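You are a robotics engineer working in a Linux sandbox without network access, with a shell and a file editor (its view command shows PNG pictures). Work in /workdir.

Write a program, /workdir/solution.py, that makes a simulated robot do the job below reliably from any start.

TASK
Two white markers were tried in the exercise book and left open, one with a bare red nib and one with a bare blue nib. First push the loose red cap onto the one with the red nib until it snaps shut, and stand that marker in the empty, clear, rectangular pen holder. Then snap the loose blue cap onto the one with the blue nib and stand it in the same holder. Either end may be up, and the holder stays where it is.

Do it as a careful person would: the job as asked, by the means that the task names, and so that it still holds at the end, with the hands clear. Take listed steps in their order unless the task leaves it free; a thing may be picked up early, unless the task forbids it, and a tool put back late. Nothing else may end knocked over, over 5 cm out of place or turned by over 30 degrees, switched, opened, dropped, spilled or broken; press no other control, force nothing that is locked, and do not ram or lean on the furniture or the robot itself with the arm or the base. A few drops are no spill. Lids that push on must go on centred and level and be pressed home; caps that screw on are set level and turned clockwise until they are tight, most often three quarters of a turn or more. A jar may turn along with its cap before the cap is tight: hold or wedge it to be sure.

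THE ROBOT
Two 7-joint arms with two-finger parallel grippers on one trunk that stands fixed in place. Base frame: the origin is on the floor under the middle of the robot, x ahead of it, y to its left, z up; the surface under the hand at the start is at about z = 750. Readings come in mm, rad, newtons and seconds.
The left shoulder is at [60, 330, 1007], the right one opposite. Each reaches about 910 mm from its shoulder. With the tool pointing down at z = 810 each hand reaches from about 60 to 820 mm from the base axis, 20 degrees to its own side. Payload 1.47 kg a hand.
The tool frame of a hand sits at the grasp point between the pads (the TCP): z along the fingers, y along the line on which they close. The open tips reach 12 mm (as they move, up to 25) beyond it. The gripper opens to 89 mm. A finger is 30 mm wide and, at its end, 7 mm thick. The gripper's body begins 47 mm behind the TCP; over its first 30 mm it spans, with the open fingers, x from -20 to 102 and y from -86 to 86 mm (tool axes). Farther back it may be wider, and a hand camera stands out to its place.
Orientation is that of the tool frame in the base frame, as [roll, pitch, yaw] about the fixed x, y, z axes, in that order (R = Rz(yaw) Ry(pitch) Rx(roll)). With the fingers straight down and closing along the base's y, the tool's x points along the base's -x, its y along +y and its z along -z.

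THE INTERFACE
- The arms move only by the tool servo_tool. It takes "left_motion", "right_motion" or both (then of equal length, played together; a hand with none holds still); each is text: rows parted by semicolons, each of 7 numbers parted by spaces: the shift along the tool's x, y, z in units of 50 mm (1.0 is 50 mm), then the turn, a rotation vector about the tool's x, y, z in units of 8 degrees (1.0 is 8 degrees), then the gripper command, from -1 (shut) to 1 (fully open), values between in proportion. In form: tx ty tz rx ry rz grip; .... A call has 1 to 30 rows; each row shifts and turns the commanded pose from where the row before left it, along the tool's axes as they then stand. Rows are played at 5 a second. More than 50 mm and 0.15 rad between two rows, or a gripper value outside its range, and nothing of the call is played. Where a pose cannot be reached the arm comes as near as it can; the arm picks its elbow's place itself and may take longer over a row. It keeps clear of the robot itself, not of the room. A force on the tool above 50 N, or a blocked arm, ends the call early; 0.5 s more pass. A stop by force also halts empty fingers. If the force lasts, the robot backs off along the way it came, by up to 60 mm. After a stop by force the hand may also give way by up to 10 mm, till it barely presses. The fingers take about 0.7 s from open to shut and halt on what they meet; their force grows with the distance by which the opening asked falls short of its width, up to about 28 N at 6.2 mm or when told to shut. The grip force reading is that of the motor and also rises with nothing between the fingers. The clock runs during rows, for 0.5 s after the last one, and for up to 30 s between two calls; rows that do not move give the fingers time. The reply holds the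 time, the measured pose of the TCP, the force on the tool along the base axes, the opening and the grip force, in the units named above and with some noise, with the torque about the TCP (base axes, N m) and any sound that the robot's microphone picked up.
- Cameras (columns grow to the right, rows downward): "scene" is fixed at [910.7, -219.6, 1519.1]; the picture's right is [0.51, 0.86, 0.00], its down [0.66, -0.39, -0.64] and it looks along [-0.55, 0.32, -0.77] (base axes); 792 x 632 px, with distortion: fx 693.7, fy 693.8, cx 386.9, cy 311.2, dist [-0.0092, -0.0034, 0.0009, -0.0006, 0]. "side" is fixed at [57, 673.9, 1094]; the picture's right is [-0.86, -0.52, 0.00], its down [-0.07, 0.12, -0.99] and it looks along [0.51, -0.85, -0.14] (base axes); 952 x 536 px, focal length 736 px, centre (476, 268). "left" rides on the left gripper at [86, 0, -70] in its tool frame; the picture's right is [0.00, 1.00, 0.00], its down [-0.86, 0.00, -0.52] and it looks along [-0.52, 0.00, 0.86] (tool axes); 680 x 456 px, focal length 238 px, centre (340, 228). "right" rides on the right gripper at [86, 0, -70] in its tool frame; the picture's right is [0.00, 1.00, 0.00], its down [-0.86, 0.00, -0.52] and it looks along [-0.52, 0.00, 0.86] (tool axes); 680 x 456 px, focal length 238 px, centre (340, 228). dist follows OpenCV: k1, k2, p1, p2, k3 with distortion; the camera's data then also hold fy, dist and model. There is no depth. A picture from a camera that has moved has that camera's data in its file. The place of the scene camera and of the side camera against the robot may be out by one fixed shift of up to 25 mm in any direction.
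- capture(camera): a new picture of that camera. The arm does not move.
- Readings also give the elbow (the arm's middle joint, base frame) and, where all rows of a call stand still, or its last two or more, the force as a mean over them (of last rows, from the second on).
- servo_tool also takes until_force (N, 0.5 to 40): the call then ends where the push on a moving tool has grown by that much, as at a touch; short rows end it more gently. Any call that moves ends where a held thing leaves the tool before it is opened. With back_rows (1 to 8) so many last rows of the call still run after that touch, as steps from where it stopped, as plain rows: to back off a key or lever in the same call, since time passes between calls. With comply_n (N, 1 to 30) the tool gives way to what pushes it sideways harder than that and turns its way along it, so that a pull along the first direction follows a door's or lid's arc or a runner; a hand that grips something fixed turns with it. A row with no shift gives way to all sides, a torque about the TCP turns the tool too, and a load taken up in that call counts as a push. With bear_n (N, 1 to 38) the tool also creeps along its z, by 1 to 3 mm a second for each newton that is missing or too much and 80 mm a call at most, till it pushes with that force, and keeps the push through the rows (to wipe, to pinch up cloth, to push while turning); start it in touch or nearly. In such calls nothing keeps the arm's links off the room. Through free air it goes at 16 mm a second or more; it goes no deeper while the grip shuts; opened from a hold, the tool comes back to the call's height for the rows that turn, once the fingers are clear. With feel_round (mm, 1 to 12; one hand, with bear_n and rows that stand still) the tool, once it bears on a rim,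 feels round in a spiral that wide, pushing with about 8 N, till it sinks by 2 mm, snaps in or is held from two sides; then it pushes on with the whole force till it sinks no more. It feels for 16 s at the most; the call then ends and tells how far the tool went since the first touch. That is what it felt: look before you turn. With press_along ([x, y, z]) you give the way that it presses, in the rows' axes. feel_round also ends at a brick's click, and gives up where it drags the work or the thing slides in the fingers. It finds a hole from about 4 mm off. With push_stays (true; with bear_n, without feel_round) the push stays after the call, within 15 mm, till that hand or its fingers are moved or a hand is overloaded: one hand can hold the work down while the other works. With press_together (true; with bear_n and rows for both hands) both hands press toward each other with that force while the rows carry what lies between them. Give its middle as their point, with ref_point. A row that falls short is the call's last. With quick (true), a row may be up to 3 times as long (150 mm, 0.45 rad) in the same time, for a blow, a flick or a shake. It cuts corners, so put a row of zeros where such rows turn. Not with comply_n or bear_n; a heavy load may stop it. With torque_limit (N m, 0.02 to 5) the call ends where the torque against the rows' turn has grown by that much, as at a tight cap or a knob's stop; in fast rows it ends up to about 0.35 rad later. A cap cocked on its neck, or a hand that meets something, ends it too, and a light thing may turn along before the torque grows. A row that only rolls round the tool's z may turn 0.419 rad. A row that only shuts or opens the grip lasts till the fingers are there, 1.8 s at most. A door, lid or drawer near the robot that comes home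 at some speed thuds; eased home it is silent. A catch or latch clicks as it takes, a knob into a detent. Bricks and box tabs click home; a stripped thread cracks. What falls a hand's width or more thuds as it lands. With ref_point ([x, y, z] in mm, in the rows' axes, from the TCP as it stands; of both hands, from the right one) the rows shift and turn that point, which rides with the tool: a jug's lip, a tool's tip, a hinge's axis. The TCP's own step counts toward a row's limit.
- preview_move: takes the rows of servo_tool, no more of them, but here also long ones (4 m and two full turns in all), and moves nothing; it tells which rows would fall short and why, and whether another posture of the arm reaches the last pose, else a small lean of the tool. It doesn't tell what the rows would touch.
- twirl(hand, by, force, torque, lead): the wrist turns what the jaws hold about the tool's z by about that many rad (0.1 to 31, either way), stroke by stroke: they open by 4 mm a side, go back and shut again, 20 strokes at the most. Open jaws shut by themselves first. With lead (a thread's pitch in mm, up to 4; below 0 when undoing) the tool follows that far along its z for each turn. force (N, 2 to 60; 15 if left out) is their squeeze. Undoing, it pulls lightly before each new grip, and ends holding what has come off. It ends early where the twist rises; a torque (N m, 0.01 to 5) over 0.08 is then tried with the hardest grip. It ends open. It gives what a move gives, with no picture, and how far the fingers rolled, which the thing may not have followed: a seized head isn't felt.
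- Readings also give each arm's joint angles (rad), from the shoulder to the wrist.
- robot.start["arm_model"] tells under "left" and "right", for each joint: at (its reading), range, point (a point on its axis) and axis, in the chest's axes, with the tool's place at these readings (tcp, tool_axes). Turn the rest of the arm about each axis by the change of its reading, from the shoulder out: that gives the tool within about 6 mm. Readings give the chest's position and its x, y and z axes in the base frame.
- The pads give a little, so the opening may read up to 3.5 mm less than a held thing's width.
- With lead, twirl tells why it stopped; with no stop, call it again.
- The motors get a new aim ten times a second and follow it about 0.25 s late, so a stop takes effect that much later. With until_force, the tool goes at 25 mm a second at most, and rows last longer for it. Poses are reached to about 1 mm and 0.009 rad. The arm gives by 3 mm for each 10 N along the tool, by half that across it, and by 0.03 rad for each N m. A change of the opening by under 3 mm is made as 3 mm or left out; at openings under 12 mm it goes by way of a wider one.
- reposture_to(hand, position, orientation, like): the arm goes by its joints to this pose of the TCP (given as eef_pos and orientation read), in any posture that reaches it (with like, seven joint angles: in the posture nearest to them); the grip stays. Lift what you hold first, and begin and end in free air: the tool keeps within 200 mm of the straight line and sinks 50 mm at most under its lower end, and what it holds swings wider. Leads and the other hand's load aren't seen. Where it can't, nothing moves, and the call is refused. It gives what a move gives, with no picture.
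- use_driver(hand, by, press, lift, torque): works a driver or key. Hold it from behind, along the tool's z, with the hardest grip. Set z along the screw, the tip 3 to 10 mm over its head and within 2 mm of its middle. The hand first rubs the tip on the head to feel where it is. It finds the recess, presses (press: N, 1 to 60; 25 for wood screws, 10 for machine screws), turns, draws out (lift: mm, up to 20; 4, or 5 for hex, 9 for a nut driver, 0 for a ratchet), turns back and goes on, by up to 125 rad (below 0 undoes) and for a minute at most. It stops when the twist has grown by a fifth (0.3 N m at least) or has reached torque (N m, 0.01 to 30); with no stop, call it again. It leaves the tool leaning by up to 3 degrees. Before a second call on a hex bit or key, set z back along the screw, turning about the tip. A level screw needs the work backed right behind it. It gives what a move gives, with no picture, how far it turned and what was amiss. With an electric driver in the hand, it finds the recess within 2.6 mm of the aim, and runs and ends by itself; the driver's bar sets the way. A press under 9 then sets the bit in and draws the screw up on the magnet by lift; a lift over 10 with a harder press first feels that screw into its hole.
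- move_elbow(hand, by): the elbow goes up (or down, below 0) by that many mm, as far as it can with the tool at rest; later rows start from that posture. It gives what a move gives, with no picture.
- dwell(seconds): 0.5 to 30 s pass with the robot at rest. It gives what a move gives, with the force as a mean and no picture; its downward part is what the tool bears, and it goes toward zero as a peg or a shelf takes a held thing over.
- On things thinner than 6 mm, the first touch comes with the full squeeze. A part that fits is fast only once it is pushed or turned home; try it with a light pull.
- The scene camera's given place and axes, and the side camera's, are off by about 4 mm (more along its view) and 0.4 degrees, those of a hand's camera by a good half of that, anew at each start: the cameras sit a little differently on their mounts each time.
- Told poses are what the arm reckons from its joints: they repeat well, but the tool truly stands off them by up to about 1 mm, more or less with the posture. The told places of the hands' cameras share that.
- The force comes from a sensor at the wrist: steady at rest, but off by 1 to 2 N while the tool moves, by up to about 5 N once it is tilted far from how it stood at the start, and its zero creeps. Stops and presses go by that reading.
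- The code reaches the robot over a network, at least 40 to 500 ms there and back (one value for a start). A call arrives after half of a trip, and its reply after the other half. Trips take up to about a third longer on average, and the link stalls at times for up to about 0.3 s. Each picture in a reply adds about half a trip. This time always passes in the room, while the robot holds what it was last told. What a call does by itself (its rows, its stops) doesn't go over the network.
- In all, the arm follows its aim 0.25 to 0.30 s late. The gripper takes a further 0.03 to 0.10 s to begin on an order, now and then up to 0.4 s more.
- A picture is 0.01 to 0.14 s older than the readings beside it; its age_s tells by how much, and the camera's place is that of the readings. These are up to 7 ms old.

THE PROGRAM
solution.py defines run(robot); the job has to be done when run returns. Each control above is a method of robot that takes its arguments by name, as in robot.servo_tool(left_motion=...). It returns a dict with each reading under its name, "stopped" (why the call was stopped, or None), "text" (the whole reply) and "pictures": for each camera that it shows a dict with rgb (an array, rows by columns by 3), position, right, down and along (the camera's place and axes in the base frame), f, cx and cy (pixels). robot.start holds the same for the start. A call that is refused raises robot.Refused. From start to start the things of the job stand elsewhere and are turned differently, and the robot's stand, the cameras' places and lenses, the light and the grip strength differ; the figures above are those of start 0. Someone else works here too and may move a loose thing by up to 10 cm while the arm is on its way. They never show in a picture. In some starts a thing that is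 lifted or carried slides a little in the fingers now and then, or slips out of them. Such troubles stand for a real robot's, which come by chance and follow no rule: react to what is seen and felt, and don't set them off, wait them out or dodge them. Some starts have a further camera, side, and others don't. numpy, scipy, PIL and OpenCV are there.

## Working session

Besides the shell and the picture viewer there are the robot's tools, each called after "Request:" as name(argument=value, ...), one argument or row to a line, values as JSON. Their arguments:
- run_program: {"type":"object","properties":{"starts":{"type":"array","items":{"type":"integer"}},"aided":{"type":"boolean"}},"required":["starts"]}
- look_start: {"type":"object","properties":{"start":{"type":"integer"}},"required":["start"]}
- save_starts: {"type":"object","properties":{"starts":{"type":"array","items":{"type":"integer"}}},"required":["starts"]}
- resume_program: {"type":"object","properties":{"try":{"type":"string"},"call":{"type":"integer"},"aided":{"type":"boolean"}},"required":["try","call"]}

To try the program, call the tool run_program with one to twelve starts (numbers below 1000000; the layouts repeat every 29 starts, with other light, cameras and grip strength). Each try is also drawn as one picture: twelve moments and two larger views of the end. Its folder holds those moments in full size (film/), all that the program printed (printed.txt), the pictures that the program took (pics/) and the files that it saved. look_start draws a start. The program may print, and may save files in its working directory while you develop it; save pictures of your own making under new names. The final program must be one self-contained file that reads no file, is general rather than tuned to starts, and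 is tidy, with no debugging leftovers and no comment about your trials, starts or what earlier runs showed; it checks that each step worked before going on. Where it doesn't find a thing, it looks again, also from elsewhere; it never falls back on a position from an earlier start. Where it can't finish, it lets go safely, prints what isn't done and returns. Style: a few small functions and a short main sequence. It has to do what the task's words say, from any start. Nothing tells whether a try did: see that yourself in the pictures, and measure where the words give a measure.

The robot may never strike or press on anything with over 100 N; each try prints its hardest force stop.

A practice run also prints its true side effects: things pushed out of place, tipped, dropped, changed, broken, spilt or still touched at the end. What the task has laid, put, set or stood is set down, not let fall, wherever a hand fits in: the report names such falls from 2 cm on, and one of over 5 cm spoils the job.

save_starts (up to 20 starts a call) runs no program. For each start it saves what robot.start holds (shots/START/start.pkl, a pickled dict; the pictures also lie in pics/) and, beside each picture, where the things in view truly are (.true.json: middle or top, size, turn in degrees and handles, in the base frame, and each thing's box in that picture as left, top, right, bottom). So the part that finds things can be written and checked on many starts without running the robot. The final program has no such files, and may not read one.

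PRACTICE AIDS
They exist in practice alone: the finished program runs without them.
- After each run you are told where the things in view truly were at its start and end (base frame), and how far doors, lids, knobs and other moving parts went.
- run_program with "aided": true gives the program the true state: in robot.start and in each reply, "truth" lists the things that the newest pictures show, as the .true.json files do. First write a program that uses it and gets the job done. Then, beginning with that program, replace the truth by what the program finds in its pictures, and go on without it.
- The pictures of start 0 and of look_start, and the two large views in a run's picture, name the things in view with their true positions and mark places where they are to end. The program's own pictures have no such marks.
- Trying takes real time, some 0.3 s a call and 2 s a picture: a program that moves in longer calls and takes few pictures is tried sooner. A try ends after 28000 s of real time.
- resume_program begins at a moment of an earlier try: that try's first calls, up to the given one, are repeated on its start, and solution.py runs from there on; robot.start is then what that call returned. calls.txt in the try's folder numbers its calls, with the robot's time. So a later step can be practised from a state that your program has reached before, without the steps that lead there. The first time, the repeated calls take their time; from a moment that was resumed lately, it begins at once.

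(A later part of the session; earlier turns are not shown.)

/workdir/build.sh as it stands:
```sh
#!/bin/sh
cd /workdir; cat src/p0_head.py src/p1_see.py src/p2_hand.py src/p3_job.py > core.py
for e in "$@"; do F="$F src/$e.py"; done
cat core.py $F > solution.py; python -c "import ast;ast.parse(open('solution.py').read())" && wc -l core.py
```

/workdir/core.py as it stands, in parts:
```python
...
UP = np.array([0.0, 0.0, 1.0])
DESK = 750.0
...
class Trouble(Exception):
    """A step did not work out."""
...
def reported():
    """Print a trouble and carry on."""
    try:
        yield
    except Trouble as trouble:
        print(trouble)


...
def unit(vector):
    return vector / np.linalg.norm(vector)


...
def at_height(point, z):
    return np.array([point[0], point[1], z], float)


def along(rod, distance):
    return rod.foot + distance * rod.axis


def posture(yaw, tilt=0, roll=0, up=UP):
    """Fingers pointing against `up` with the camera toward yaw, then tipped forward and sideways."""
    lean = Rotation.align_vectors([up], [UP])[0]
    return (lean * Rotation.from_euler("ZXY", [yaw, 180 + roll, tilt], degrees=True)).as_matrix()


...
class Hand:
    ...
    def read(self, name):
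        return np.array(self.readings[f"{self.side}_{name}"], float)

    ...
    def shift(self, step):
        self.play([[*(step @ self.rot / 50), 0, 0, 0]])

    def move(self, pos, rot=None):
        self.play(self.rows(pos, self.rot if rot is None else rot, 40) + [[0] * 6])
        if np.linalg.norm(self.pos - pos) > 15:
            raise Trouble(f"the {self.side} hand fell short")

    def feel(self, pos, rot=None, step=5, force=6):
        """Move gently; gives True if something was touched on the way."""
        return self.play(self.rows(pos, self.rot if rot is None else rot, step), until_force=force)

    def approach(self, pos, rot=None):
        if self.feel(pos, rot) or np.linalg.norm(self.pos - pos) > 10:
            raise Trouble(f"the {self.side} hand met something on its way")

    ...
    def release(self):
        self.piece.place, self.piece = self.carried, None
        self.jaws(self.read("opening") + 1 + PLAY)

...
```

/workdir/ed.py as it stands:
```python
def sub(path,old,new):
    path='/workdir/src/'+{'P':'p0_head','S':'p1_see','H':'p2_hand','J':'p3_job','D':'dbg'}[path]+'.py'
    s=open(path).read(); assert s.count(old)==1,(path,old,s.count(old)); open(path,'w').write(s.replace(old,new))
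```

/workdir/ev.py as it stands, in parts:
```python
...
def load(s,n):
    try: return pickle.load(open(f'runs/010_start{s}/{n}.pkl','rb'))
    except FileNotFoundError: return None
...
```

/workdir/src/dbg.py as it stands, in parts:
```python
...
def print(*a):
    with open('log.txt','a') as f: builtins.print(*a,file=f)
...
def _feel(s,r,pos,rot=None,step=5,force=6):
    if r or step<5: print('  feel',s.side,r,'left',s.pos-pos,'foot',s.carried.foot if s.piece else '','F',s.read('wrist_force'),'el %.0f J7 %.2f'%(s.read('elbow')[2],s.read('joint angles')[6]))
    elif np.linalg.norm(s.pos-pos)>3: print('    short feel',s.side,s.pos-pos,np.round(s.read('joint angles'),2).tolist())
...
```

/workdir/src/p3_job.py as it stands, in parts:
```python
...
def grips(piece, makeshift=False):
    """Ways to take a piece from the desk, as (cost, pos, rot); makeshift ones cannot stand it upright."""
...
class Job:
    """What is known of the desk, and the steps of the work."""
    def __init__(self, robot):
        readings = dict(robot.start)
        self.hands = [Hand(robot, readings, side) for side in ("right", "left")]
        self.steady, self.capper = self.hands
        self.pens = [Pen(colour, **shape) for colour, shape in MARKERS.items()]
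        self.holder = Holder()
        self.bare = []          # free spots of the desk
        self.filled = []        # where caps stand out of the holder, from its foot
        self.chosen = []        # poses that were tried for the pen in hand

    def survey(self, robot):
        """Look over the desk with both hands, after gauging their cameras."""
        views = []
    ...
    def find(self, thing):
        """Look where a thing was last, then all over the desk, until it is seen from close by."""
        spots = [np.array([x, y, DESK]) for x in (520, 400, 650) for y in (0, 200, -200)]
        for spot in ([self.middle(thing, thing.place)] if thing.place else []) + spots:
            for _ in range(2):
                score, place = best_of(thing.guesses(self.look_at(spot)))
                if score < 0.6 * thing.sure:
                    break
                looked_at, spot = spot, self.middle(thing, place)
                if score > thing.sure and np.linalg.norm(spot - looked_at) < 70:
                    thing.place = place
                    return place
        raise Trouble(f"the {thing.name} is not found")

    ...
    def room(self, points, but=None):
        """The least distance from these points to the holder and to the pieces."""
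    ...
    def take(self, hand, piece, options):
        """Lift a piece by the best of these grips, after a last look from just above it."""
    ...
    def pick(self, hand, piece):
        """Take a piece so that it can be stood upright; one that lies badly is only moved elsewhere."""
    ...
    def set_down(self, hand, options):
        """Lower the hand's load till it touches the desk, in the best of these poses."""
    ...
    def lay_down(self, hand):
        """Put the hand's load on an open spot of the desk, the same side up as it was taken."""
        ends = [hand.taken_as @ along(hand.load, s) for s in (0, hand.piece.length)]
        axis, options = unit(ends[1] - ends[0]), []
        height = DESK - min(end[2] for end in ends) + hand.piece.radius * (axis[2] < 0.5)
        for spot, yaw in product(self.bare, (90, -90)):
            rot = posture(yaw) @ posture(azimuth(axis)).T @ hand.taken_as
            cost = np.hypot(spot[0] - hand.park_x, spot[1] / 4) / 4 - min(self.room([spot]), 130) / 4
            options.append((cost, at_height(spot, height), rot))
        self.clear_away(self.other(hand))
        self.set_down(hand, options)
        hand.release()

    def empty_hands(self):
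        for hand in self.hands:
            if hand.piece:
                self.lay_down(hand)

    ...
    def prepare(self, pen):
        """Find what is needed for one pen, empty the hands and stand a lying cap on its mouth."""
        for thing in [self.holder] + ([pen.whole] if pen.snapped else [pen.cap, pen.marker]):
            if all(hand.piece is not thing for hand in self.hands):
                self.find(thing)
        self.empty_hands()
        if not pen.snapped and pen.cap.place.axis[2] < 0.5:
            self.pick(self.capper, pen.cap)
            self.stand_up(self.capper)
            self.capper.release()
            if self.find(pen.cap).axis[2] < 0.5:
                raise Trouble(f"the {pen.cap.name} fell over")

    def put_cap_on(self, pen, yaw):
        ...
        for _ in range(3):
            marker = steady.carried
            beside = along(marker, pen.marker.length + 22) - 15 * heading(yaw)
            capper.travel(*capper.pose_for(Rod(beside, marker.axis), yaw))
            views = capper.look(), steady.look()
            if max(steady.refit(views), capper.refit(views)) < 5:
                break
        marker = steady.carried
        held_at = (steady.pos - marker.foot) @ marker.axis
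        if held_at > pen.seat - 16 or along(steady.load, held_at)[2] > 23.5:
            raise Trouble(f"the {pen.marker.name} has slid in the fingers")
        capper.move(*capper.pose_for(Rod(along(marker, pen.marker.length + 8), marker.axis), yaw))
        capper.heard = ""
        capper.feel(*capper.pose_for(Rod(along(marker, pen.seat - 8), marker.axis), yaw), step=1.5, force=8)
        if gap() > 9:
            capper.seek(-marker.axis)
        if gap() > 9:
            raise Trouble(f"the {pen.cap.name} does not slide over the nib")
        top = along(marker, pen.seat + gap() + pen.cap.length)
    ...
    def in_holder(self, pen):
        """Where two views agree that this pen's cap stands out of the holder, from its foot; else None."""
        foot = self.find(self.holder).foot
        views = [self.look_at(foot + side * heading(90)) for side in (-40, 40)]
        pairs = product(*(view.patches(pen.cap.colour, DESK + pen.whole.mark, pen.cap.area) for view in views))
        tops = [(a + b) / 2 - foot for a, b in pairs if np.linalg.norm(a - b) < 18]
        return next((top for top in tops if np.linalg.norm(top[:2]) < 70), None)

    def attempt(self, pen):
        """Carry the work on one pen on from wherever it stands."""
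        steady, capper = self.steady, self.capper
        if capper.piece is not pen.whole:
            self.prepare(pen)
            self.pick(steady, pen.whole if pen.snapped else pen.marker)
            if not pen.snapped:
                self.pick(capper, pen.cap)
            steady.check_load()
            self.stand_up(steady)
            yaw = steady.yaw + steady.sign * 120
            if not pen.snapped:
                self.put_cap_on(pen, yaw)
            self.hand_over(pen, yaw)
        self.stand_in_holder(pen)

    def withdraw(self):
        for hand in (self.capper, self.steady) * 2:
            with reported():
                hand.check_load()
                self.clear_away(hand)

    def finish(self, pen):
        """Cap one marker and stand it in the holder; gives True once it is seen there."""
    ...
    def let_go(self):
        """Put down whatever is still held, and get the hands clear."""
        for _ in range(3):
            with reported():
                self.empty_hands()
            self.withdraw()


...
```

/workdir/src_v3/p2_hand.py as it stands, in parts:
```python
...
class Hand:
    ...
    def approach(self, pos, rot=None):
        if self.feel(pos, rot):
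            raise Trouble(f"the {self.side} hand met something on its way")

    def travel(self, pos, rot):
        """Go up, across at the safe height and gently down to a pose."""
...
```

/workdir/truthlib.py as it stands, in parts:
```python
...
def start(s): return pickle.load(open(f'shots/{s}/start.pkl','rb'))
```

```bash
cd /workdir && for s in 0 7; do echo "=== $s"; grep -vE '^      v' runs/025_start$s/log.txt | cut -c1-170 | awk '/finish False/{f=1} f' | tail -n +11 | head -60; done
```

```text
=== 0
  grab right blue marker 17.6 err [ 0.9 -2.1  0. ] tilt 90/90 yaw -90/0.0 t 2337.4 call 1726
  chose left [540.7 181.6 789. ] [-105.    0. -180.] room 21
  grab left blue cap 19.2 err [-0.2  1.2  0.5] tilt 0/0 yaw 0/-95.0 t 2360.9 call 1738
  chose right [ 439.7 -137.4  821. ] [-91.1   0.  -90.1] room 43
  feel right True left [ 0.   0.2 17.9] foot [ 439.9 -120.   751.9] F [-1.3 -0.2  1.3] el 1212 J7 -2.93
  refit blue marker v296 score 0.66 [-1.1  0.8  0. ] err [-0.1 -0.2  0.8] tilt 0/0 yaw 53/-91.0
  refit blue cap v296 score 0.74 [ 1.5 -0.4  0. ] err [ 2.3 -1.9  0.1] tilt 1/1 yaw 99/160.0
    reach 2388.2 [('left ', 'row 1 (row 1: joint 1 at its end (1 is at the shoulder); short by 11.0 mm and 0.017 rad)')]
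    short left [ 438.6 -118.   917.5] [-6.5  4.9  7.3] 0.3 [3.06, -1.08, -1.61, 1.57, -1.07, 1.53, 0.93]
    reach 2391.8 [('left ', 'row 15 (row 15: joint 1 at its end (1 is at the shoulder); short by 3.0 mm and 0.0 rad)')]
  feel left True left [-2.5  4.8 33.1] foot [ 437.5 -114.5  869.9] F [-1.4 -1.1  0.5] el 1125 J7 0.96
    ! 2403.3 None stopped in row 2 (left hand): it sank and bears again, or is held from two sides; the commanded pose is now the measured one
    reach 2403.3 [('left ', 'row 2 (row 2: joint 1 at its end (1 is at the shoulder); short by 0.0 mm and 0.0 rad)')]
  seek [ 431.3 -112.6  865.1] [-6.8, 2.3, -5.1]
the blue cap does not slide over the nib
  found pen holder [584.5  84.  750. ] err [0.5 0. ] -0
  chose right [460.  220.  777.1] [-90.    0.1 179.9] room 76
  feel right True left [ 0.1  0.6 17.4] foot [459.8 150.5 758.4] F [-0.5 -1.1  1.9] el 1124 J7 -0.48
  laid down
  chose left [600.  240.  788.7] [  0.  -0. 180.] room 59
  feel left True left [ 0.  -0.3 20. ] foot [598.1 239.6 752. ] F [-1.3 -1.1  0.6] el 1214 J7 -2.57
  laid down
  chose right [460.  220.5 776.5] [-80.2   0.  180. ] room 64
  grab right blue marker 17.6 err [-3.7  3.5  0. ] tilt 90/90 yaw 90/-176.0 t 2490.0 call 1793
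  chose left [598.2 239.7 791. ] [-180.     0.1  179.8] room 58
  grab left blue cap 18.9 err [ 0.3 -0.9  0.5] tilt 0/0 yaw 0/-4.0 t 2510.3 call 1805
  chose right [439.7 -18.3 822. ] [-91.   0. -90.] room 43
  feel right True left [ 0.   0.9 20.2] foot [440.1   1.  754.2] F [-1.7 -0.5  1.8] el 1214 J7 -2.92
  refit blue marker v301 score 0.66 [-2.8  0.   0. ] err [ 0.  -0.1  1.4] tilt 0/0 yaw 79/-91.0
  refit blue cap v301 score 0.78 [-0.4  0.2  1.9] err [-0.3 -0.6 -0.2] tilt 4/0 yaw 146/-35.0
  feel left True left [ 0.7 -0.8  7.2] foot [440.9   0.1 844.6] F [-1.3 -0.9  1.8] el 1251 J7 0.53
  feel left True left [ 0.8 -0.4  9.1] foot  F [-1.5 -0.9  0.8] el 1265 J7 0.51
    ! 2557.1 snap None
  press True 9 [-1.6 -0.7  9.4] [-1.8 -0.2 11.6] [-1.8  1.  11.9] [-1.2 -1.1 -0.1] [440.6   2.  922. ]
  grab left capped blue marker 18.4 err [ 0.1 -0.   1.4] tilt 0/0 yaw 103/-91.0 t 2567.9 call 1840
  chose left [ 601.2   84.6 1050.8] [ 155.6    0.  -164.2] room 63
  refit capped blue marker v303 score 0.67 [-0.4  2.6  0. ] err [-0.  -0.  -0.7] tilt 0/0 yaw -31/-85.0
  feel left True left [ 0.3 -0.4 13.8] foot [604.3  85.1 751.8] F [-1.5 -1.3  0.3] el 1261 J7 -0.27
  feel left False left [-0.8  0.1 -0.2] foot [603.5  85.2 753.5] F [-1.3 -1.2 -0.4] el 1234 J7 -0.17
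  found pen holder [584.5  83.8 750. ] err [ 0.5 -0.2] -0
  in holder [ 31.4 -18.6 113.5] [[609.0, 74.0, 814.0], 11] t 2633.0
finish True
END t 2636.5 calls 1880
=== 7
  grab left blue marker 17.7 err [0.4 1.7 0. ] tilt 90/90 yaw -90/179.0 t 2575.7 call 1728
  chose left [620.  140.  776.7] [ -90.     0.1 -179.6] room 58
  feel left True left [ 1.4  0.9 18. ] foot [621.6  80.8 758.9] F [-0.4  0.   0.3] el 1177 J7 2.32
  laid down
the blue marker lay badly
  found pen holder [512.2   5.6 750. ] err [1.2 0.6] -0
  found blue cap [599.2 283.  750. ] err [0.2 2.  0.5] tilt 0/0 yaw 0/-84.0
  found blue marker [621.3  82.1 759. ] err [1.3 3.1 0. ] tilt 90/90 yaw 90/90.0
  chose right [619.2 147.1 782.3] [ -90.    7. -164.] room 46
  grab right blue marker 17.9 err [-1.6  0.9  0. ] tilt 90/90 yaw 90/-179.0 t 2644.4 call 1761
  chose left [599.2 283.  789. ] [-180.    0.  180.] room 182
  grab left blue cap 20.0 err [0.4 0.8 0.5] tilt 0/0 yaw 0/-84.0 t 2668.4 call 1774
  chose right [620.9 155.6 821.9] [-78.8   0.  -90. ] room 38
  feel right True left [ 0.4  0.1 19.7] foot [620.2 159.9 753.7] F [ 0.  -1.   1.3] el 1040 J7 -2.30
  refit blue marker v312 score 0.65 [-0.9  1.5  0. ] err [-0.2  1.6  0.3] tilt 16/16 yaw 101/-72.0
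  refit blue cap v312 score 0.79 [-0.2  0.   0. ] err [ 0.3 -0.1 -0.5] tilt 16/16 yaw 101/-104.0
the blue marker has slid in the fingers
  found pen holder [512.6   5.8 750. ] err [1.6 0.8] -0
  chose right [600.  180.  784.1] [ -90.     7.1 -163.9] room 64
  feel right True left [ 0.3  1.3 16.6] foot [603.5 114.9 757.5] F [-0.4 -0.7  1.5] el 1121 J7 -0.91
  laid down
    preview ['row 8 (row 8: joint 1 at its end (1 is at the shoulder); short by 16.0 mm and 0.052 rad; another posture of the arm reaches the last pose)']
  chose left [640.   20.  788.9] [-180.    -0.1 -179.9] room 34
  feel left True left [-0.1  0.4 17.8] foot [640.   20.5 749.8] F [-0.3 -0.3  0.3] el 1080 J7 0.98
  laid down
  chose right [602.2 179.6 782.3] [ -80.    7. -164.] room 66
  grab right blue marker 17.9 err [-2.4 -0.1  0. ] tilt 90/90 yaw 91/13.0 t 2789.3 call 1829
  chose left [639.9  20.4 788.8] [ 165.    -0.1 -179.9] room 32
  grab left blue cap 20.0 err [1.4 0.9 0.5] tilt 0/0 yaw 0/-84.0 t 2812.7 call 1842
  chose right [ 479.9 -104.3  820.4] [-91.3   0.  -90. ] room 44
  feel right True left [-1.2  0.3 19.4] foot [478.8 -99.7 753.4] F [ 0.  -1.2  0.8] el 1202 J7 -2.86
  refit blue marker v317 score 0.56 [-0.6  1.5  0. ] err [0.2 0.9 0.1] tilt 17/18 yaw 89/-80.0
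  refit blue cap v317 score 0.70 [0. 0. 0.] err [ 0.8 -0.4  0.1] tilt 18/18 yaw 89/-100.0
the blue marker has slid in the fingers
  found pen holder [512.2   6.4 750. ] err [1.2 1.4] -0
  chose right [560.  180.  786.2] [ -89.8    7.3 -163.8] room 63
  feel right True left [ 1.8  0.2 15.3] foot [565.6 115.7 758.5] F [-0.1 -0.8  0.9] el 1153 J7 -0.83
  laid down
  chose left [660.   60.  789.7] [-180.    -0.3 -179.8] room 53
  feel left True left [ 0.6  0.2 18.3] foot [660.4  60.3 750.3] F [-0.2 -0.1  0.5] el 1110 J7 0.84
  laid down
  chose right [563.  183.2 780.9] [ -89.6    7.  -172. ] room 79
  grab right blue marker 17.9 err [-0.4  0.3  0. ] tilt 90/90 yaw 92/1.0 t 2934.3 call 1896
  chose left [660.4  60.2 789.3] [165.   -0.2 179.9] room 54
  grab left blue cap 20.0 err [1.  0.7 0.5] tilt 0/0 yaw 0/-69.0 t 2956.6 call 1908
  chose right [622.9 145.4 822.7] [-78.8   0.  -90. ] room 37
  feel right True left [ 0.1  0.2 17.9] foot [620.1 160.2 751.9] F [-0.2 -1.2  1.1] el 1046 J7 -2.33
  refit blue marker v322 score 0.66 [-0.8  2.1  0. ] err [-0.1  1.7 -0.4] tilt 8/8 yaw 101/-72.0
  refit blue cap v322 score 0.84 [ 0.   0.8 -0.8] err [-0.4  0.5 -1.2] tilt 7/8 yaw 91/-73.0
the blue marker has slid in the fingers
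  found pen holder [511.9   5.5 750. ] err [0.9 0.5] -0
  chose right [600.  160.  785.5] [ -90.     7.1 -172. ] room 60
  feel right True left [ 0.   0.3 15.7] foot [603.1  91.9 756.6] F [ 0.3 -0.3  0.3] el 1119 J7 -0.83
  laid down
    preview ['row 19 (row 19: joint 1 at its end (1 is at the shoulder); short by 16.0 mm and 0.122 rad; another posture of the arm reaches the last pose)']
    preview ['row 4 (row 4: joint 1 at its end (1 is at the shoulder); short by 15.0 mm and 0.017 rad; another posture of the arm reaches the last pose)']
    preview ['row 5 (row 5: joint 1 at its end (1 is at the shoulder); short by 65.0 mm and 0.087 rad; another posture of the arm reaches the last pose)']
    preview ['row 19 (row 19: joint 1 at its end (1 is at the shoulder); short by 3.0 mm and 0.017 rad; another posture of the arm reaches the last pose)']
  chose left [660.   40.  789.8] [  91.3   -0.  -179.6] room 37
  feel left True left [-0.3 -1.4 17.3] foot [659.6  39.1 749.3] F [-0.4  0.1  0.3] el 1061 J7 -0.61
```

```bash
cd /workdir && cat kin.py; cat src/x_elbow.py; grep -h "refit .* marker" runs/01[3-9]*/log.txt runs/02*/log.txt | grep -v capped | sed -E 's/.*score [0-9.]+ \[([^]]*)\].*/\1/' | awk '{if ($1>4||$1<-4||$2>3||$2<-3||$3>2||$3<-2) print}' | head -40; grep -h "refit .* marker" runs/01[3-9]*/log.txt runs/02*/log.txt | grep -vc capped
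```

```text
from explib import *; from truthlib import *
M=start(0)['arm_model']
def fk(h,q):
    m=M[h]; R=np.eye(3); t=np.zeros(3); P=[];A=[]
    for a0,a,p,ax in zip(m['at'],q,m['point'],m['axis']):
        p=np.array(p);ax=unit(ax); P.append(R@p+t);A.append(R@ax)
        Q=Rot.from_rotvec(ax*(a-a0)).as_matrix(); t=R@(p-Q@p)+t; R=R@Q
    return R@np.array(m['tcp'])+t+[0,0,1007],R@np.array(m['tool_axes']).T,np.array(P)+[0,0,1007],np.array(A)
def ik(h,q,p,R,n=60):
    q=np.array(q,float)
    for i in range(n):
        t,Q,P,A=fk(h,q); e=np.r_[(p-t)/300,Rot.from_matrix(R@Q.T).as_rotvec()]
        if np.linalg.norm(e)<1e-4: break
        e*=min(1,0.1/np.linalg.norm(e))
        J=np.vstack([np.cross(A,t-P).T/300,A.T]); q+=J.T@np.linalg.solve(J@J.T+1e-4*np.eye(6),e)
    return q,np.linalg.norm(e)
def ori(yaw,tilt): return down(yaw)@Rot.from_rotvec([0,np.radians(tilt),0]).as_matrix()
if __name__=='__main__':
    print(fk('right',[0.962, 0.305, -0.717, 2.641, 2.382, 1.518, -2.82])[:2]); print(ori(60,90))
    for yaw in (30,60,90,110):
      for tilt in (45,70,90,105):
        q=[1.091, 0.253, -0.878, 2.032, 0.241, 0.965, -1.48]
        for s in np.linspace(0,1,20):
            q,e=ik('right',q,np.array([540,-200,900])*(1-s)+s*np.array([520,-30,930.]),ori(90+(yaw-90)*s,tilt*s))
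        print(yaw,tilt,q,'%.3f'%e,fk('right',q)[2][[3,4]].round().ravel())


def run(robot):
    job=Job(robot); h=job.steady; L=job.capper
    def st(n): print('  ',n,h.pos,'elbow',h.read('elbow'),np.round(h.read('joint angles'),2).tolist())
    L.park(); h.park_x=500; h.park(); st('park'); h.jaws(GAP)
    for (p,y) in (((364.6,-158,851),-75.6),((420,-159,836),-94.7),((479.6,-118.3,845.8),-91.3),((400,18.6,845),-86),((440,-97,845),-70)):
      for frm in ('park','hover'):
        print(p,y,frm)
        p=np.array(p,float); R=Rotation.from_euler('ZXY',[y,0,-90],degrees=True).as_matrix()
        try:
            if frm=='park': h.park()
            else: h.hover(np.array([540,-70,750.])); h.jaws(GAP)
            st(frm)
            h.travel(at_height(p,1000),R); st('above')
            if frm=='hover':
                r=RB[0].move_elbow(hand='right',by=400); h.readings.update(r); st('elbow up')
            h.move(at_height(p,960)); st('960')
            h.feel(at_height(p,930)); st('930')
            h.move(h.pos-60*h.rot[:,2]); st('back')
        except Trouble as t: print(t)
_run=run
def run(robot):
    RB[0]=Wrap(robot)
    try: _run(RB[0])
    except Exception: print(traceback.format_exc())
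-0.8 -4.1  2.2
-1.7 -3.   2.2
-0.8 -5.2  2.8
-0.4 -4.9  2.8
-8.4  5.8  0. 
-3.2 -2.8  2.2
94
```

```bash
cd /workdir && for f in runs/02[34]*/log.txt; do grep -E "^  feel (right|left) True" $f | awk -v f=$f '/feel right/{r=$0} /feel left/ && r!=""{print substr(f,6,12), r, "||", $(NF-3),$(NF-2); r=""}' | sed -E 's/feel right True left \[[^]]*\]//; s/F \[[^]]*\]//'; done; grep -l "joint 1 at its end" runs/02[34]*/log.txt; python - <<'E'
import pickle
s=pickle.load(open('/workdir/shots/0/start.pkl','rb'))
print(s['arm_model']['left']['range'], s['arm_model']['right']['range'])
E
```

```text
023_start16/    foot [ 420.9 -159.   755.4]  el 1188 J7 -2.94 || el 1266
023_start16/    foot [ 399.7 -160.9  752.9]  el 1186 J7 -2.99 || el 1257
023_start16/    foot [399.7 -79.3 754.7]  el 1175 J7 -2.84 || el 1291
023_start16/    foot [ 398.9 -100.7  753.2]  el 1174 J7 -2.72 || el 1256
023_start21/    foot [ 359.6 -137.4  752. ]  el 1186 J7 -2.65 || el 1278
023_start21/    foot [398.9 -39.9 751.4]  el 1178 J7 -2.81 || el 1281
023_start24/    foot [ 400.5 -118.5  752.2]  el 1187 J7 -2.77 || el 1262
023_start24/    foot [499.9 -39.5 751.3]  el 1179 J7 -2.77 || el 1256
023_start4/l    foot [ 421.2 -160.1  750.8]  el 1193 J7 -2.97 || el 1227
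023_start4/l    foot [439.8 -80.5 751. ]  el 1209 J7 -2.90 || el 1278
023_start6/l    foot [ 359.6 -140.7  753.2]  el 1189 J7 -2.63 || el 1209
023_start6/l    foot [ 360.6 -180.1  755.2]  el 1193 J7 -2.63 || el 1232
023_start6/l    foot [ 380.9 -100.3  748.6]  el 1230 J7 -2.95 || el 1183
023_start9/l    foot [ 460.2 -120.6  750.7]  el 1207 J7 -2.86 || el 1228
023_start9/l    foot [520.6 -39.4 750.8]  el 1180 J7 -2.76 || el 1240
024_start0/l    foot [560.   -0.5 752.2]  el 1166 J7 -2.62 || el 1248
024_start0/l    foot [540.    0.6 752.1]  el 1157 J7 -2.67 || el 1251
024_start1/l    foot [499.8  -0.2 751.4]  el 1179 J7 -2.70 || el 1264
024_start1/l    foot [499.9  -0.2 751.5]  el 1178 J7 -2.75 || el 1255
024_start10/    foot [599.4 179.8 751. ]  el 1063 J7 -2.31 || el 1262
024_start10/    foot [600.8 180.8 753.3]  el 1043 J7 -2.29 || el 1278
024_start12/    foot [560.    1.1 750.9]  el 1130 J7 -2.53 || el 1193
024_start12/    foot [541.3   0.7 751.7]  el 1157 J7 -2.67 || el 1273
024_start14/    foot [599.   79.6 752.5]  el 1073 J7 -2.34 || el 1239
024_start14/    foot [599.8 101.6 751.8]  el 1098 J7 -2.47 || el 1220
024_start2/l    foot [640.4 180.  750.9]  el 1021 J7 -2.21 || el 1250
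024_start2/l    foot [619.9 140.5 754.5]  el 1056 J7 -2.33 || el 1280
024_start25/    foot [579.7  20.6 751.2]  el 1113 J7 -2.47 || el 1239
024_start25/    foot [600.7  60.6 753. ]  el 1115 J7 -2.52 || el 1267
024_start6/l    foot [ 380.  -120.1  751.5]  el 1181 J7 -2.64 || el 1210
[[-3.05433, 3.05433], [-2.02458, 2.05949], [-3.05433, 3.05433], [-0.05236, 3.15905], [-3.05433, 3.05433], [-1.65806, 3.10669], [-3.05433, 3.05433]] [[-3.05433, 3.05433], [-2.02458, 2.05949], [-3.05433, 3.05433], [-0.05236, 3.15905], [-3.05433, 3.05433], [-1.65806, 3.10669], [-3.05433, 3.05433]]
```

```bash
cd /workdir && grep -H -E "short|reach " runs/02[345]*/log.txt | grep -v preview | cut -c1-200 | head -30; grep -H -B6 -A3 -- "-8.4  5.8" runs/*/log.txt | cut -c1-170; head -c 600 runs/024_start0/calls.txt
```

```text
runs/023_start16/log.txt:    reach 5.2 [('right', 'row 1')]
runs/023_start16/log.txt:    reach 10.5 [('left ', 'row 1')]
runs/023_start16/log.txt:    reach 15.3 [('right', 'row 1')]
runs/023_start16/log.txt:    reach 20.1 [('right', 'row 1')]
runs/023_start16/log.txt:    reach 24.9 [('left ', 'row 1')]
runs/023_start16/log.txt:    reach 29.6 [('left ', 'row 1')]
runs/023_start16/log.txt:    reach 38.3 [('right', 'row 1')]
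runs/023_start16/log.txt:    reach 44.3 [('right', 'row 1')]
runs/023_start16/log.txt:    reach 52.9 [('right', 'row 1')]
runs/023_start16/log.txt:    reach 72.1 [('right', 'row 1')]
runs/023_start16/log.txt:    reach 77.1 [('left ', 'row 1')]
runs/023_start16/log.txt:    reach 83.0 [('left ', 'row 1')]
runs/023_start16/log.txt:    reach 101.3 [('left ', 'row 1')]
runs/023_start16/log.txt:    reach 109.7 [('right', 'row 1')]
runs/023_start16/log.txt:    reach 124.4 [('left ', 'row 1')]
runs/023_start16/log.txt:    reach 182.9 [('left ', 'row 1')]
runs/023_start16/log.txt:    reach 187.6 [('left ', 'row 1')]
runs/023_start16/log.txt:    reach 194.9 [('right', 'row 1')]
runs/023_start16/log.txt:    reach 202.0 [('left ', 'row 1')]
runs/023_start16/log.txt:    reach 208.6 [('left ', 'row 1')]
runs/023_start16/log.txt:    reach 216.9 [('right', 'row 1')]
runs/023_start16/log.txt:    reach 233.7 [('left ', 'row 1')]
runs/023_start16/log.txt:    reach 250.0 [('right', 'row 1')]
runs/023_start16/log.txt:    reach 256.8 [('left ', 'row 1')]
runs/023_start16/log.txt:    reach 262.8 [('right', 'row 1')]
runs/023_start16/log.txt:    reach 293.0 [('left ', 'row 1')]
runs/023_start16/log.txt:    reach 297.6 [('right', 'row 1')]
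runs/023_start16/log.txt:    reach 302.3 [('right', 'row 1')]
runs/023_start16/log.txt:    reach 308.1 [('right', 'row 1')]
runs/023_start16/log.txt:    reach 312.5 [('right', 'row 1')]
runs/023_start6/log.txt-  grab left red cap 14.8 err [1.6 1.  0. ] tilt 0/0 yaw 0/160.0 t 299.7 call 161
runs/023_start6/log.txt-    reach 305.9 [('left ', 'row 1')]
runs/023_start6/log.txt-  chose right [ 362.8 -198.6  851. ] [-81.4   0.  -90. ] room 62
runs/023_start6/log.txt-    reach 314.1 [('right', 'row 1')]
runs/023_start6/log.txt-  feel right True left [ 0.6 -0.1 21.2] foot [ 360.6 -180.1  755.2] F [-0.3  0.2  0.7] el 1193 J7 -2.63
runs/023_start6/log.txt-    reach 328.9 [('left ', 'row 1')]
runs/023_start6/log.txt:  refit red marker v21 score 0.47 [-8.4  5.8  0. ] err [-0.5  3.5 -3.7] tilt 0/4 yaw -87/-81.0
runs/023_start6/log.txt-  refit red cap v21 score 0.68 [-3.   2.8  5.2] err [-1.3  0.5 -2.4] tilt 11/0 yaw 157/124.0
runs/023_start6/log.txt-    reach 333.8 [('left ', 'row 1')]
runs/023_start6/log.txt-  refit red marker v23 score 0.48 [ 0.  -0.6  0.2] err [-0.5  3.6 -3.7] tilt 0/4 yaw -82/-81.0
1 3.9 s servo_tool
2 4.9 s move_elbow
3 8.7 s servo_tool
4 9.7 s move_elbow
5 10.5 s servo_tool
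6 12.7 s servo_tool
7 13.6 s move_elbow
8 13.7 s capture
9 13.9 s capture
10 16.2 s servo_tool
11 17.1 s move_elbow
12 17.9 s servo_tool
13 20.3 s servo_tool
14 21.2 s move_elbow
15 21.2 s capture
16 21.5 s capture
17 23.7 s servo_tool
18 24.6 s move_elbow
19 29.7 s servo_tool
20 32.1 s servo_tool
21 33.0 s move_elbow
22 33.1 s capture
23 37.0 s servo_tool
24 37.9 s move_elbow
25 38.7 s servo_tool
26 41.1 s servo_tool
27 42.0 s move_elbow
28 42.1 s capture
29 42.6 s preview_move
30 43.8 s servo_tool
```

```bash
cd /workdir && grep -H -E "short" runs/02[345]*/log.txt | grep -v preview | cut -c1-200 | head -30; grep -H -E "reach " runs/024*/log.txt | cut -c1-200 | head; grep -hE "refit .* (cap|capped)" runs/02[345]*/log.txt | sed -E 's/ v[0-9]+//' | awk -F'[][]' '{split($2,a," "); if (a[1]>2.5||a[1]<-2.5||a[2]>3||a[2]<-3||a[3]>2||a[3]<-2) print}' | cut -c1-140
```

```text
runs/023_start21/log.txt:    short feel right [0.2 5.3 2.3] [2.02, -0.74, -2.22, 2.43, 0.81, 1.25, -2.62]
runs/025_start0/log.txt:    reach 2388.2 [('left ', 'row 1 (row 1: joint 1 at its end (1 is at the shoulder); short by 11.0 mm and 0.017 rad)')]
runs/025_start0/log.txt:    short left [ 438.6 -118.   917.5] [-6.5  4.9  7.3] 0.3 [3.06, -1.08, -1.61, 1.57, -1.07, 1.53, 0.93]
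runs/025_start0/log.txt:    reach 2391.8 [('left ', 'row 15 (row 15: joint 1 at its end (1 is at the shoulder); short by 3.0 mm and 0.0 rad)')]
runs/025_start0/log.txt:    reach 2403.3 [('left ', 'row 2 (row 2: joint 1 at its end (1 is at the shoulder); short by 0.0 mm and 0.0 rad)')]
runs/025_start7/log.txt:    reach 3109.4 [('left ', 'row 5 (row 5: joint 1 at its end (1 is at the shoulder); short by 18.0 mm and 0.0 rad)')]
runs/025_start7/log.txt:the left hand fell short
runs/025_start7/log.txt:    reach 3110.3 [('left ', 'row 1 (row 1: joint 1 at its end (1 is at the shoulder); short by 12.0 mm and 0.0 rad)')]
runs/025_start7/log.txt:    short left [658.4  39.  953.7] [  0.2   1.3 -12.4] 0.0 [3.06, -1.22, -1.61, 0.92, -1.27, 1.77, 2.7]
  refit red cap score 0.70 [ 1.5 -0.8  3.4] err [ 2.2 -2.1  0.4] tilt 20/16 yaw 103/-125.0
  refit red cap score 0.72 [ 3.   0.2 -4.2] err [ 3.4 -1.5 -0.4] tilt 8/0 yaw -15/-105.0
  refit red cap score 0.68 [-3.   2.8  5.2] err [-1.3  0.5 -2.4] tilt 11/0 yaw 157/124.0
  refit red cap score 0.70 [-0.4  1.5 -2.1] err [-1.7  0.9 -4. ] tilt 4/10 yaw -26/124.0
  refit blue cap score 0.70 [0.4 1.9 4.1] err [ 2.2  0.  -2.3] tilt 8/0 yaw 160/-142.0
  refit blue cap score 0.83 [-0.4  0.8 -3. ] err [ 1.5 -0.4 -0.7] tilt 13/16 yaw 74/-85.0
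```

```bash
cd /workdir && cat > e3.py <<'E'
from ed import sub
sub('J','''        held_at = (steady.pos - marker.foot) @ marker.axis
        if held_at > pen.seat - 16 or along(steady.load, held_at)[2] > 23.5:
''','''        if -steady.load.foot[0] / steady.load.axis[0] > pen.seat - 16:
''')
sub('J','''        """Find what is needed for one pen, empty the hands and stand a lying cap on its mouth."""
        for thing in [self.holder] + ([pen.whole] if pen.snapped else [pen.cap, pen.marker]):
            if all(hand.piece is not thing for hand in self.hands):
                self.find(thing)
''','''        """Find the pieces of a pen, empty the hands and stand a lying cap on its mouth."""
        for piece in [pen.whole] if pen.snapped else [pen.cap, pen.marker]:
            if all(hand.piece is not piece for hand in self.hands):
                self.find(piece)
''')
sub('J','''        if capper.piece is not pen.whole:
            self.prepare(pen)''','''        self.find(self.holder)
        if capper.piece is not pen.whole:
            self.prepare(pen)''')
sub('J','''        axis, options = unit(ends[1] - ends[0]), []
''','''        axis, options = unit(ends[1] - ends[0]), []
        home = hand.park_x, 130 * (self.capper if hand.piece.is_cap else self.steady).sign, DESK
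''')
sub('J','''np.hypot(spot[0] - hand.park_x, spot[1] / 4) / 4 - min(self.room([spot]), 130) / 4''','''np.linalg.norm((spot - home) / (4, 8, 1)) - min(self.room([spot]), 130) / 4''')
sub('J','''        self.chosen = []
        for _ in range(25):
            with reported():
''','''        self.chosen, self.patience = [], 25
        while self.patience > 0:
            self.patience -= 1
            with reported():
''')
sub('J','''        raise Trouble(f"the {thing.name} is not found")''','''        self.patience -= 8
        raise Trouble(f"the {thing.name} is not found")''')
sub('J','''for the pen in hand
''','''for the pen in hand
        self.patience = 0       # attempts that are left for it
''')
sub('H','''self.pos - pos) > 15:''','''self.pos - pos) > 6:''')
sub('H','''        if self.feel(pos, rot) or np.linalg.norm(self.pos - pos) > 10:
''','''        if self.feel(pos, rot):
            self.shift(2 * UP)
        if np.linalg.norm(self.pos - pos) > 10:
''')
sub('D',"'el %.0f J7 %.2f'%(s.read('elbow')[2],s.read('joint angles')[6]))","'el %.0f J1 %.2f J2 %.2f J7 %.2f'%(s.read('elbow')[2],*s.read('joint angles')[[0,1,6]]))")
E
python e3.py && cat > src/x_rec.py <<'E'


def topple(job,cap):
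    h=job.capper; job.find(cap); job.pick(h,cap)
    opts=[]
    for s,yaw in product(job.bare,range(-60,61,30)):
        rot=posture(yaw,40); opts.append((np.hypot(s[0]-h.park_x,s[1]-100)/5-min(job.room([s]),110)/2,at_height(s,DESK+6)-rot@h.load.foot,rot))
    job.set_down(h,opts); h.release(); h.move(h.pos+50*UP); job.withdraw()
def forced(job,h,piece,test):
    with reported():
        job.empty_hands()
        job.find(piece)
        print('FORCED',h.side,piece.name)
        opts=[o for o in grips(piece,makeshift=True) if test(o[2],piece.place)]
        job.take(h,piece,opts); job.empty_hands(); was=piece.place
        job.find(piece); print('  moved after release',piece.place.foot-was.foot,piece.place.axis@was.axis)
    job.withdraw()
def _run(robot):
    job=Job(robot); job.survey(robot); job.find(job.holder)
    red,blue=job.pens
    end=lambda rot,rod:abs(rod.axis@rot[:,1])>0.7 and rot[2,2]>-0.9
    side=lambda rot,rod:abs(rod.axis@rot[:,1])<0.7 and abs(rot[2,1])>0.1 and rot[2,2]>-0.8
    with reported(): topple(job,red.cap)
    forced(job,job.capper,red.cap,end)
    forced(job,job.steady,red.cap,side)
    job.let_go()
    with reported(): topple(job,blue.cap)
    job.let_go()
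    forced(job,job.steady,red.marker,lambda *a:True)
    print('JOB')
    for pen in job.pens: print('finish',job.finish(pen))
    job.let_go()
E
./build.sh dbg x_rec
```

```text
889 core.py
```

Request:
run_program(
  starts=[3,8],
  aided=true,
)

```text
start 3: the program ran to its end; ended at 652 s after 380 calls; force stops 0; side effects: none; picture: runs/026_start3/film.png
truly, at the start (base frame, mm): red whiteboard marker middle [620.0, -191.0, 758.0], turned 117.0 degrees; pen holder middle [657.0, 85.0, 801.0], turned 90.0 degrees; blue big-tank marker middle [533.0, -120.0, 759.0], turned 86.0 degrees; blue big-tank marker cap middle [530.0, 119.0, 769.0], turned -90.0 degrees
truly, at the end (base frame, mm): red whiteboard marker middle [668.0, 58.0, 824.0], turned -84.0 degrees; pen holder middle [655.0, 86.0, 801.0], turned 90.0 degrees; blue big-tank marker middle [646.0, 112.0, 814.0], turned -82.0 degrees; blue big-tank marker cap middle [639.0, 117.0, 866.0], turned -15.0 degrees; scale tare key middle [773.0, 285.0, 766.0], slid to -0.0 (shut 0.0, open 2.0); scale power key middle [788.0, 396.0, 766.0], slid to -0.0 (shut 0.0, open 2.0); red whiteboard marker cap middle [678.0, 51.0, 886.0], turned -89.0 degrees; charging pad middle [750.0, -535.0, 754.0], turned -90.0 degrees; desk scale middle [856.0, 329.0, 759.0], turned -98.0 degrees; exercise book's right page middle [857.0, -90.0, 754.0], its own corners [[744.0, -35.0, 752.0], [761.0, -171.0, 754.0], [970.0, -145.0, 753.0], [952.0, -8.0, 752.0]], 100% lying open; charging pad lead middle [850.0, -579.0, 752.0]; exercise book middle [857.0, -91.0, 752.0], turned -83.0 degrees; controller back button middle [978.0, -287.0, 786.0], slid to -0.0 (shut 0.0, open 2.0); game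 controller middle [962.0, -287.0, 768.0], turned -90.0 degrees; exercise book's left page middle [839.0, 49.0, 754.0], its own corners [[727.0, 104.0, 753.0], [744.0, -33.0, 752.0], [952.0, -6.0, 752.0], [935.0, 130.0, 756.0]], 100% lying open; exercise book cover middle [840.0, 47.0, 752.0], turned to 0.0 degrees (shut 180.0, open 0.0)
truly, parts that move: right desk drawer slides from 0 (shut) to 320 (open) mm: 0 at the start, 0 to 0 on the way, 0 at the end; scale tare key slides from 0 (shut) to 2 (open) mm: -0 at the start, -0 to -0 on the way, -0 at the end; scale power key slides from 0 (shut) to 2 (open) mm: -0 at the start, -0 to -0 on the way, -0 at the end; left desk drawer slides from 0 (shut) to 320 (open) mm: 0 at the start, 0 to 0 on the way, 0 at the end; exercise book cover turns from 180 (shut) to 0 (open) degrees: 0 at the start, 0 to 0 on the way, 0 at the end; controller back button slides from 0 (shut) to 2 (open) mm: -0 at the start, -0 to -0 on the way, -0 at the end; controller pairing button slides from 0 (shut) to 2 (open) mm: -0 at the start, -0 to -0 on the way, -0 at the end

start 8: the program ran to its end; ended at 804 s after 450 calls; force stops 0; side effects: none; picture: runs/026_start8/film.png
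truly, at the start (base frame, mm): red whiteboard marker middle [570.0, -141.0, 758.0], turned 117.0 degrees; pen holder middle [499.0, 57.0, 801.0], turned 151.0 degrees; blue big-tank marker middle [483.0, -70.0, 759.0], turned 86.0 degrees; blue big-tank marker cap middle [480.0, 169.0, 769.0], turned -90.0 degrees; red whiteboard marker cap middle [600.0, 200.0, 768.0], turned -90.0 degrees
truly, at the end (base frame, mm): red whiteboard marker middle [480.0, 48.0, 817.0], turned -90.0 degrees; pen holder middle [496.0, 59.0, 801.0], turned 153.0 degrees; blue big-tank marker middle [477.0, 78.0, 814.0], turned -91.0 degrees; scale tare key middle [723.0, 335.0, 766.0], slid to -0.0 (shut 0.0, open 2.0); blue big-tank marker cap middle [476.0, 88.0, 865.0], turned -136.0 degrees; red whiteboard marker cap middle [451.0, 62.0, 872.0], turned -102.0 degrees; scale power key middle [738.0, 446.0, 766.0], slid to -0.0 (shut 0.0, open 2.0); charging pad middle [700.0, -485.0, 754.0], turned -90.0 degrees; desk scale middle [806.0, 379.0, 759.0], turned -98.0 degrees; charging pad lead middle [800.0, -529.0, 752.0]; exercise book's left page middle [789.0, 99.0, 754.0], its own corners [[677.0, 154.0, 753.0], [694.0, 17.0, 752.0], [902.0, 44.0, 752.0], [885.0, 180.0, 756.0]], 100% lying open; exercise book cover middle [790.0, 97.0, 752.0], turned to 0.0 degrees (shut 180.0, open 0.0); game controller middle [912.0, -237.0, 768.0], turned -90.0 degrees; exercise book's right page middle [807.0, -40.0, 754.0], its own corners [[694.0, 15.0, 752.0], [711.0, -121.0, 754.0], [920.0, -95.0, 753.0], [902.0, 42.0, 752.0]], 100% lying open; exercise book middle [807.0, -41.0, 752.0], turned -83.0 degrees
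truly, parts that move: right desk drawer slides from 0 (shut) to 320 (open) mm: 0 at the start, 0 to 0 on the way, 0 at the end; scale tare key slides from 0 (shut) to 2 (open) mm: -0 at the start, -0 to -0 on the way, -0 at the end; scale power key slides from 0 (shut) to 2 (open) mm: -0 at the start, -0 to -0 on the way, -0 at the end; left desk drawer slides from 0 (shut) to 320 (open) mm: 0 at the start, 0 to 0 on the way, 0 at the end; exercise book cover turns from 180 (shut) to 0 (open) degrees: 0 at the start, 0 to 0 on the way, 0 at the end
```

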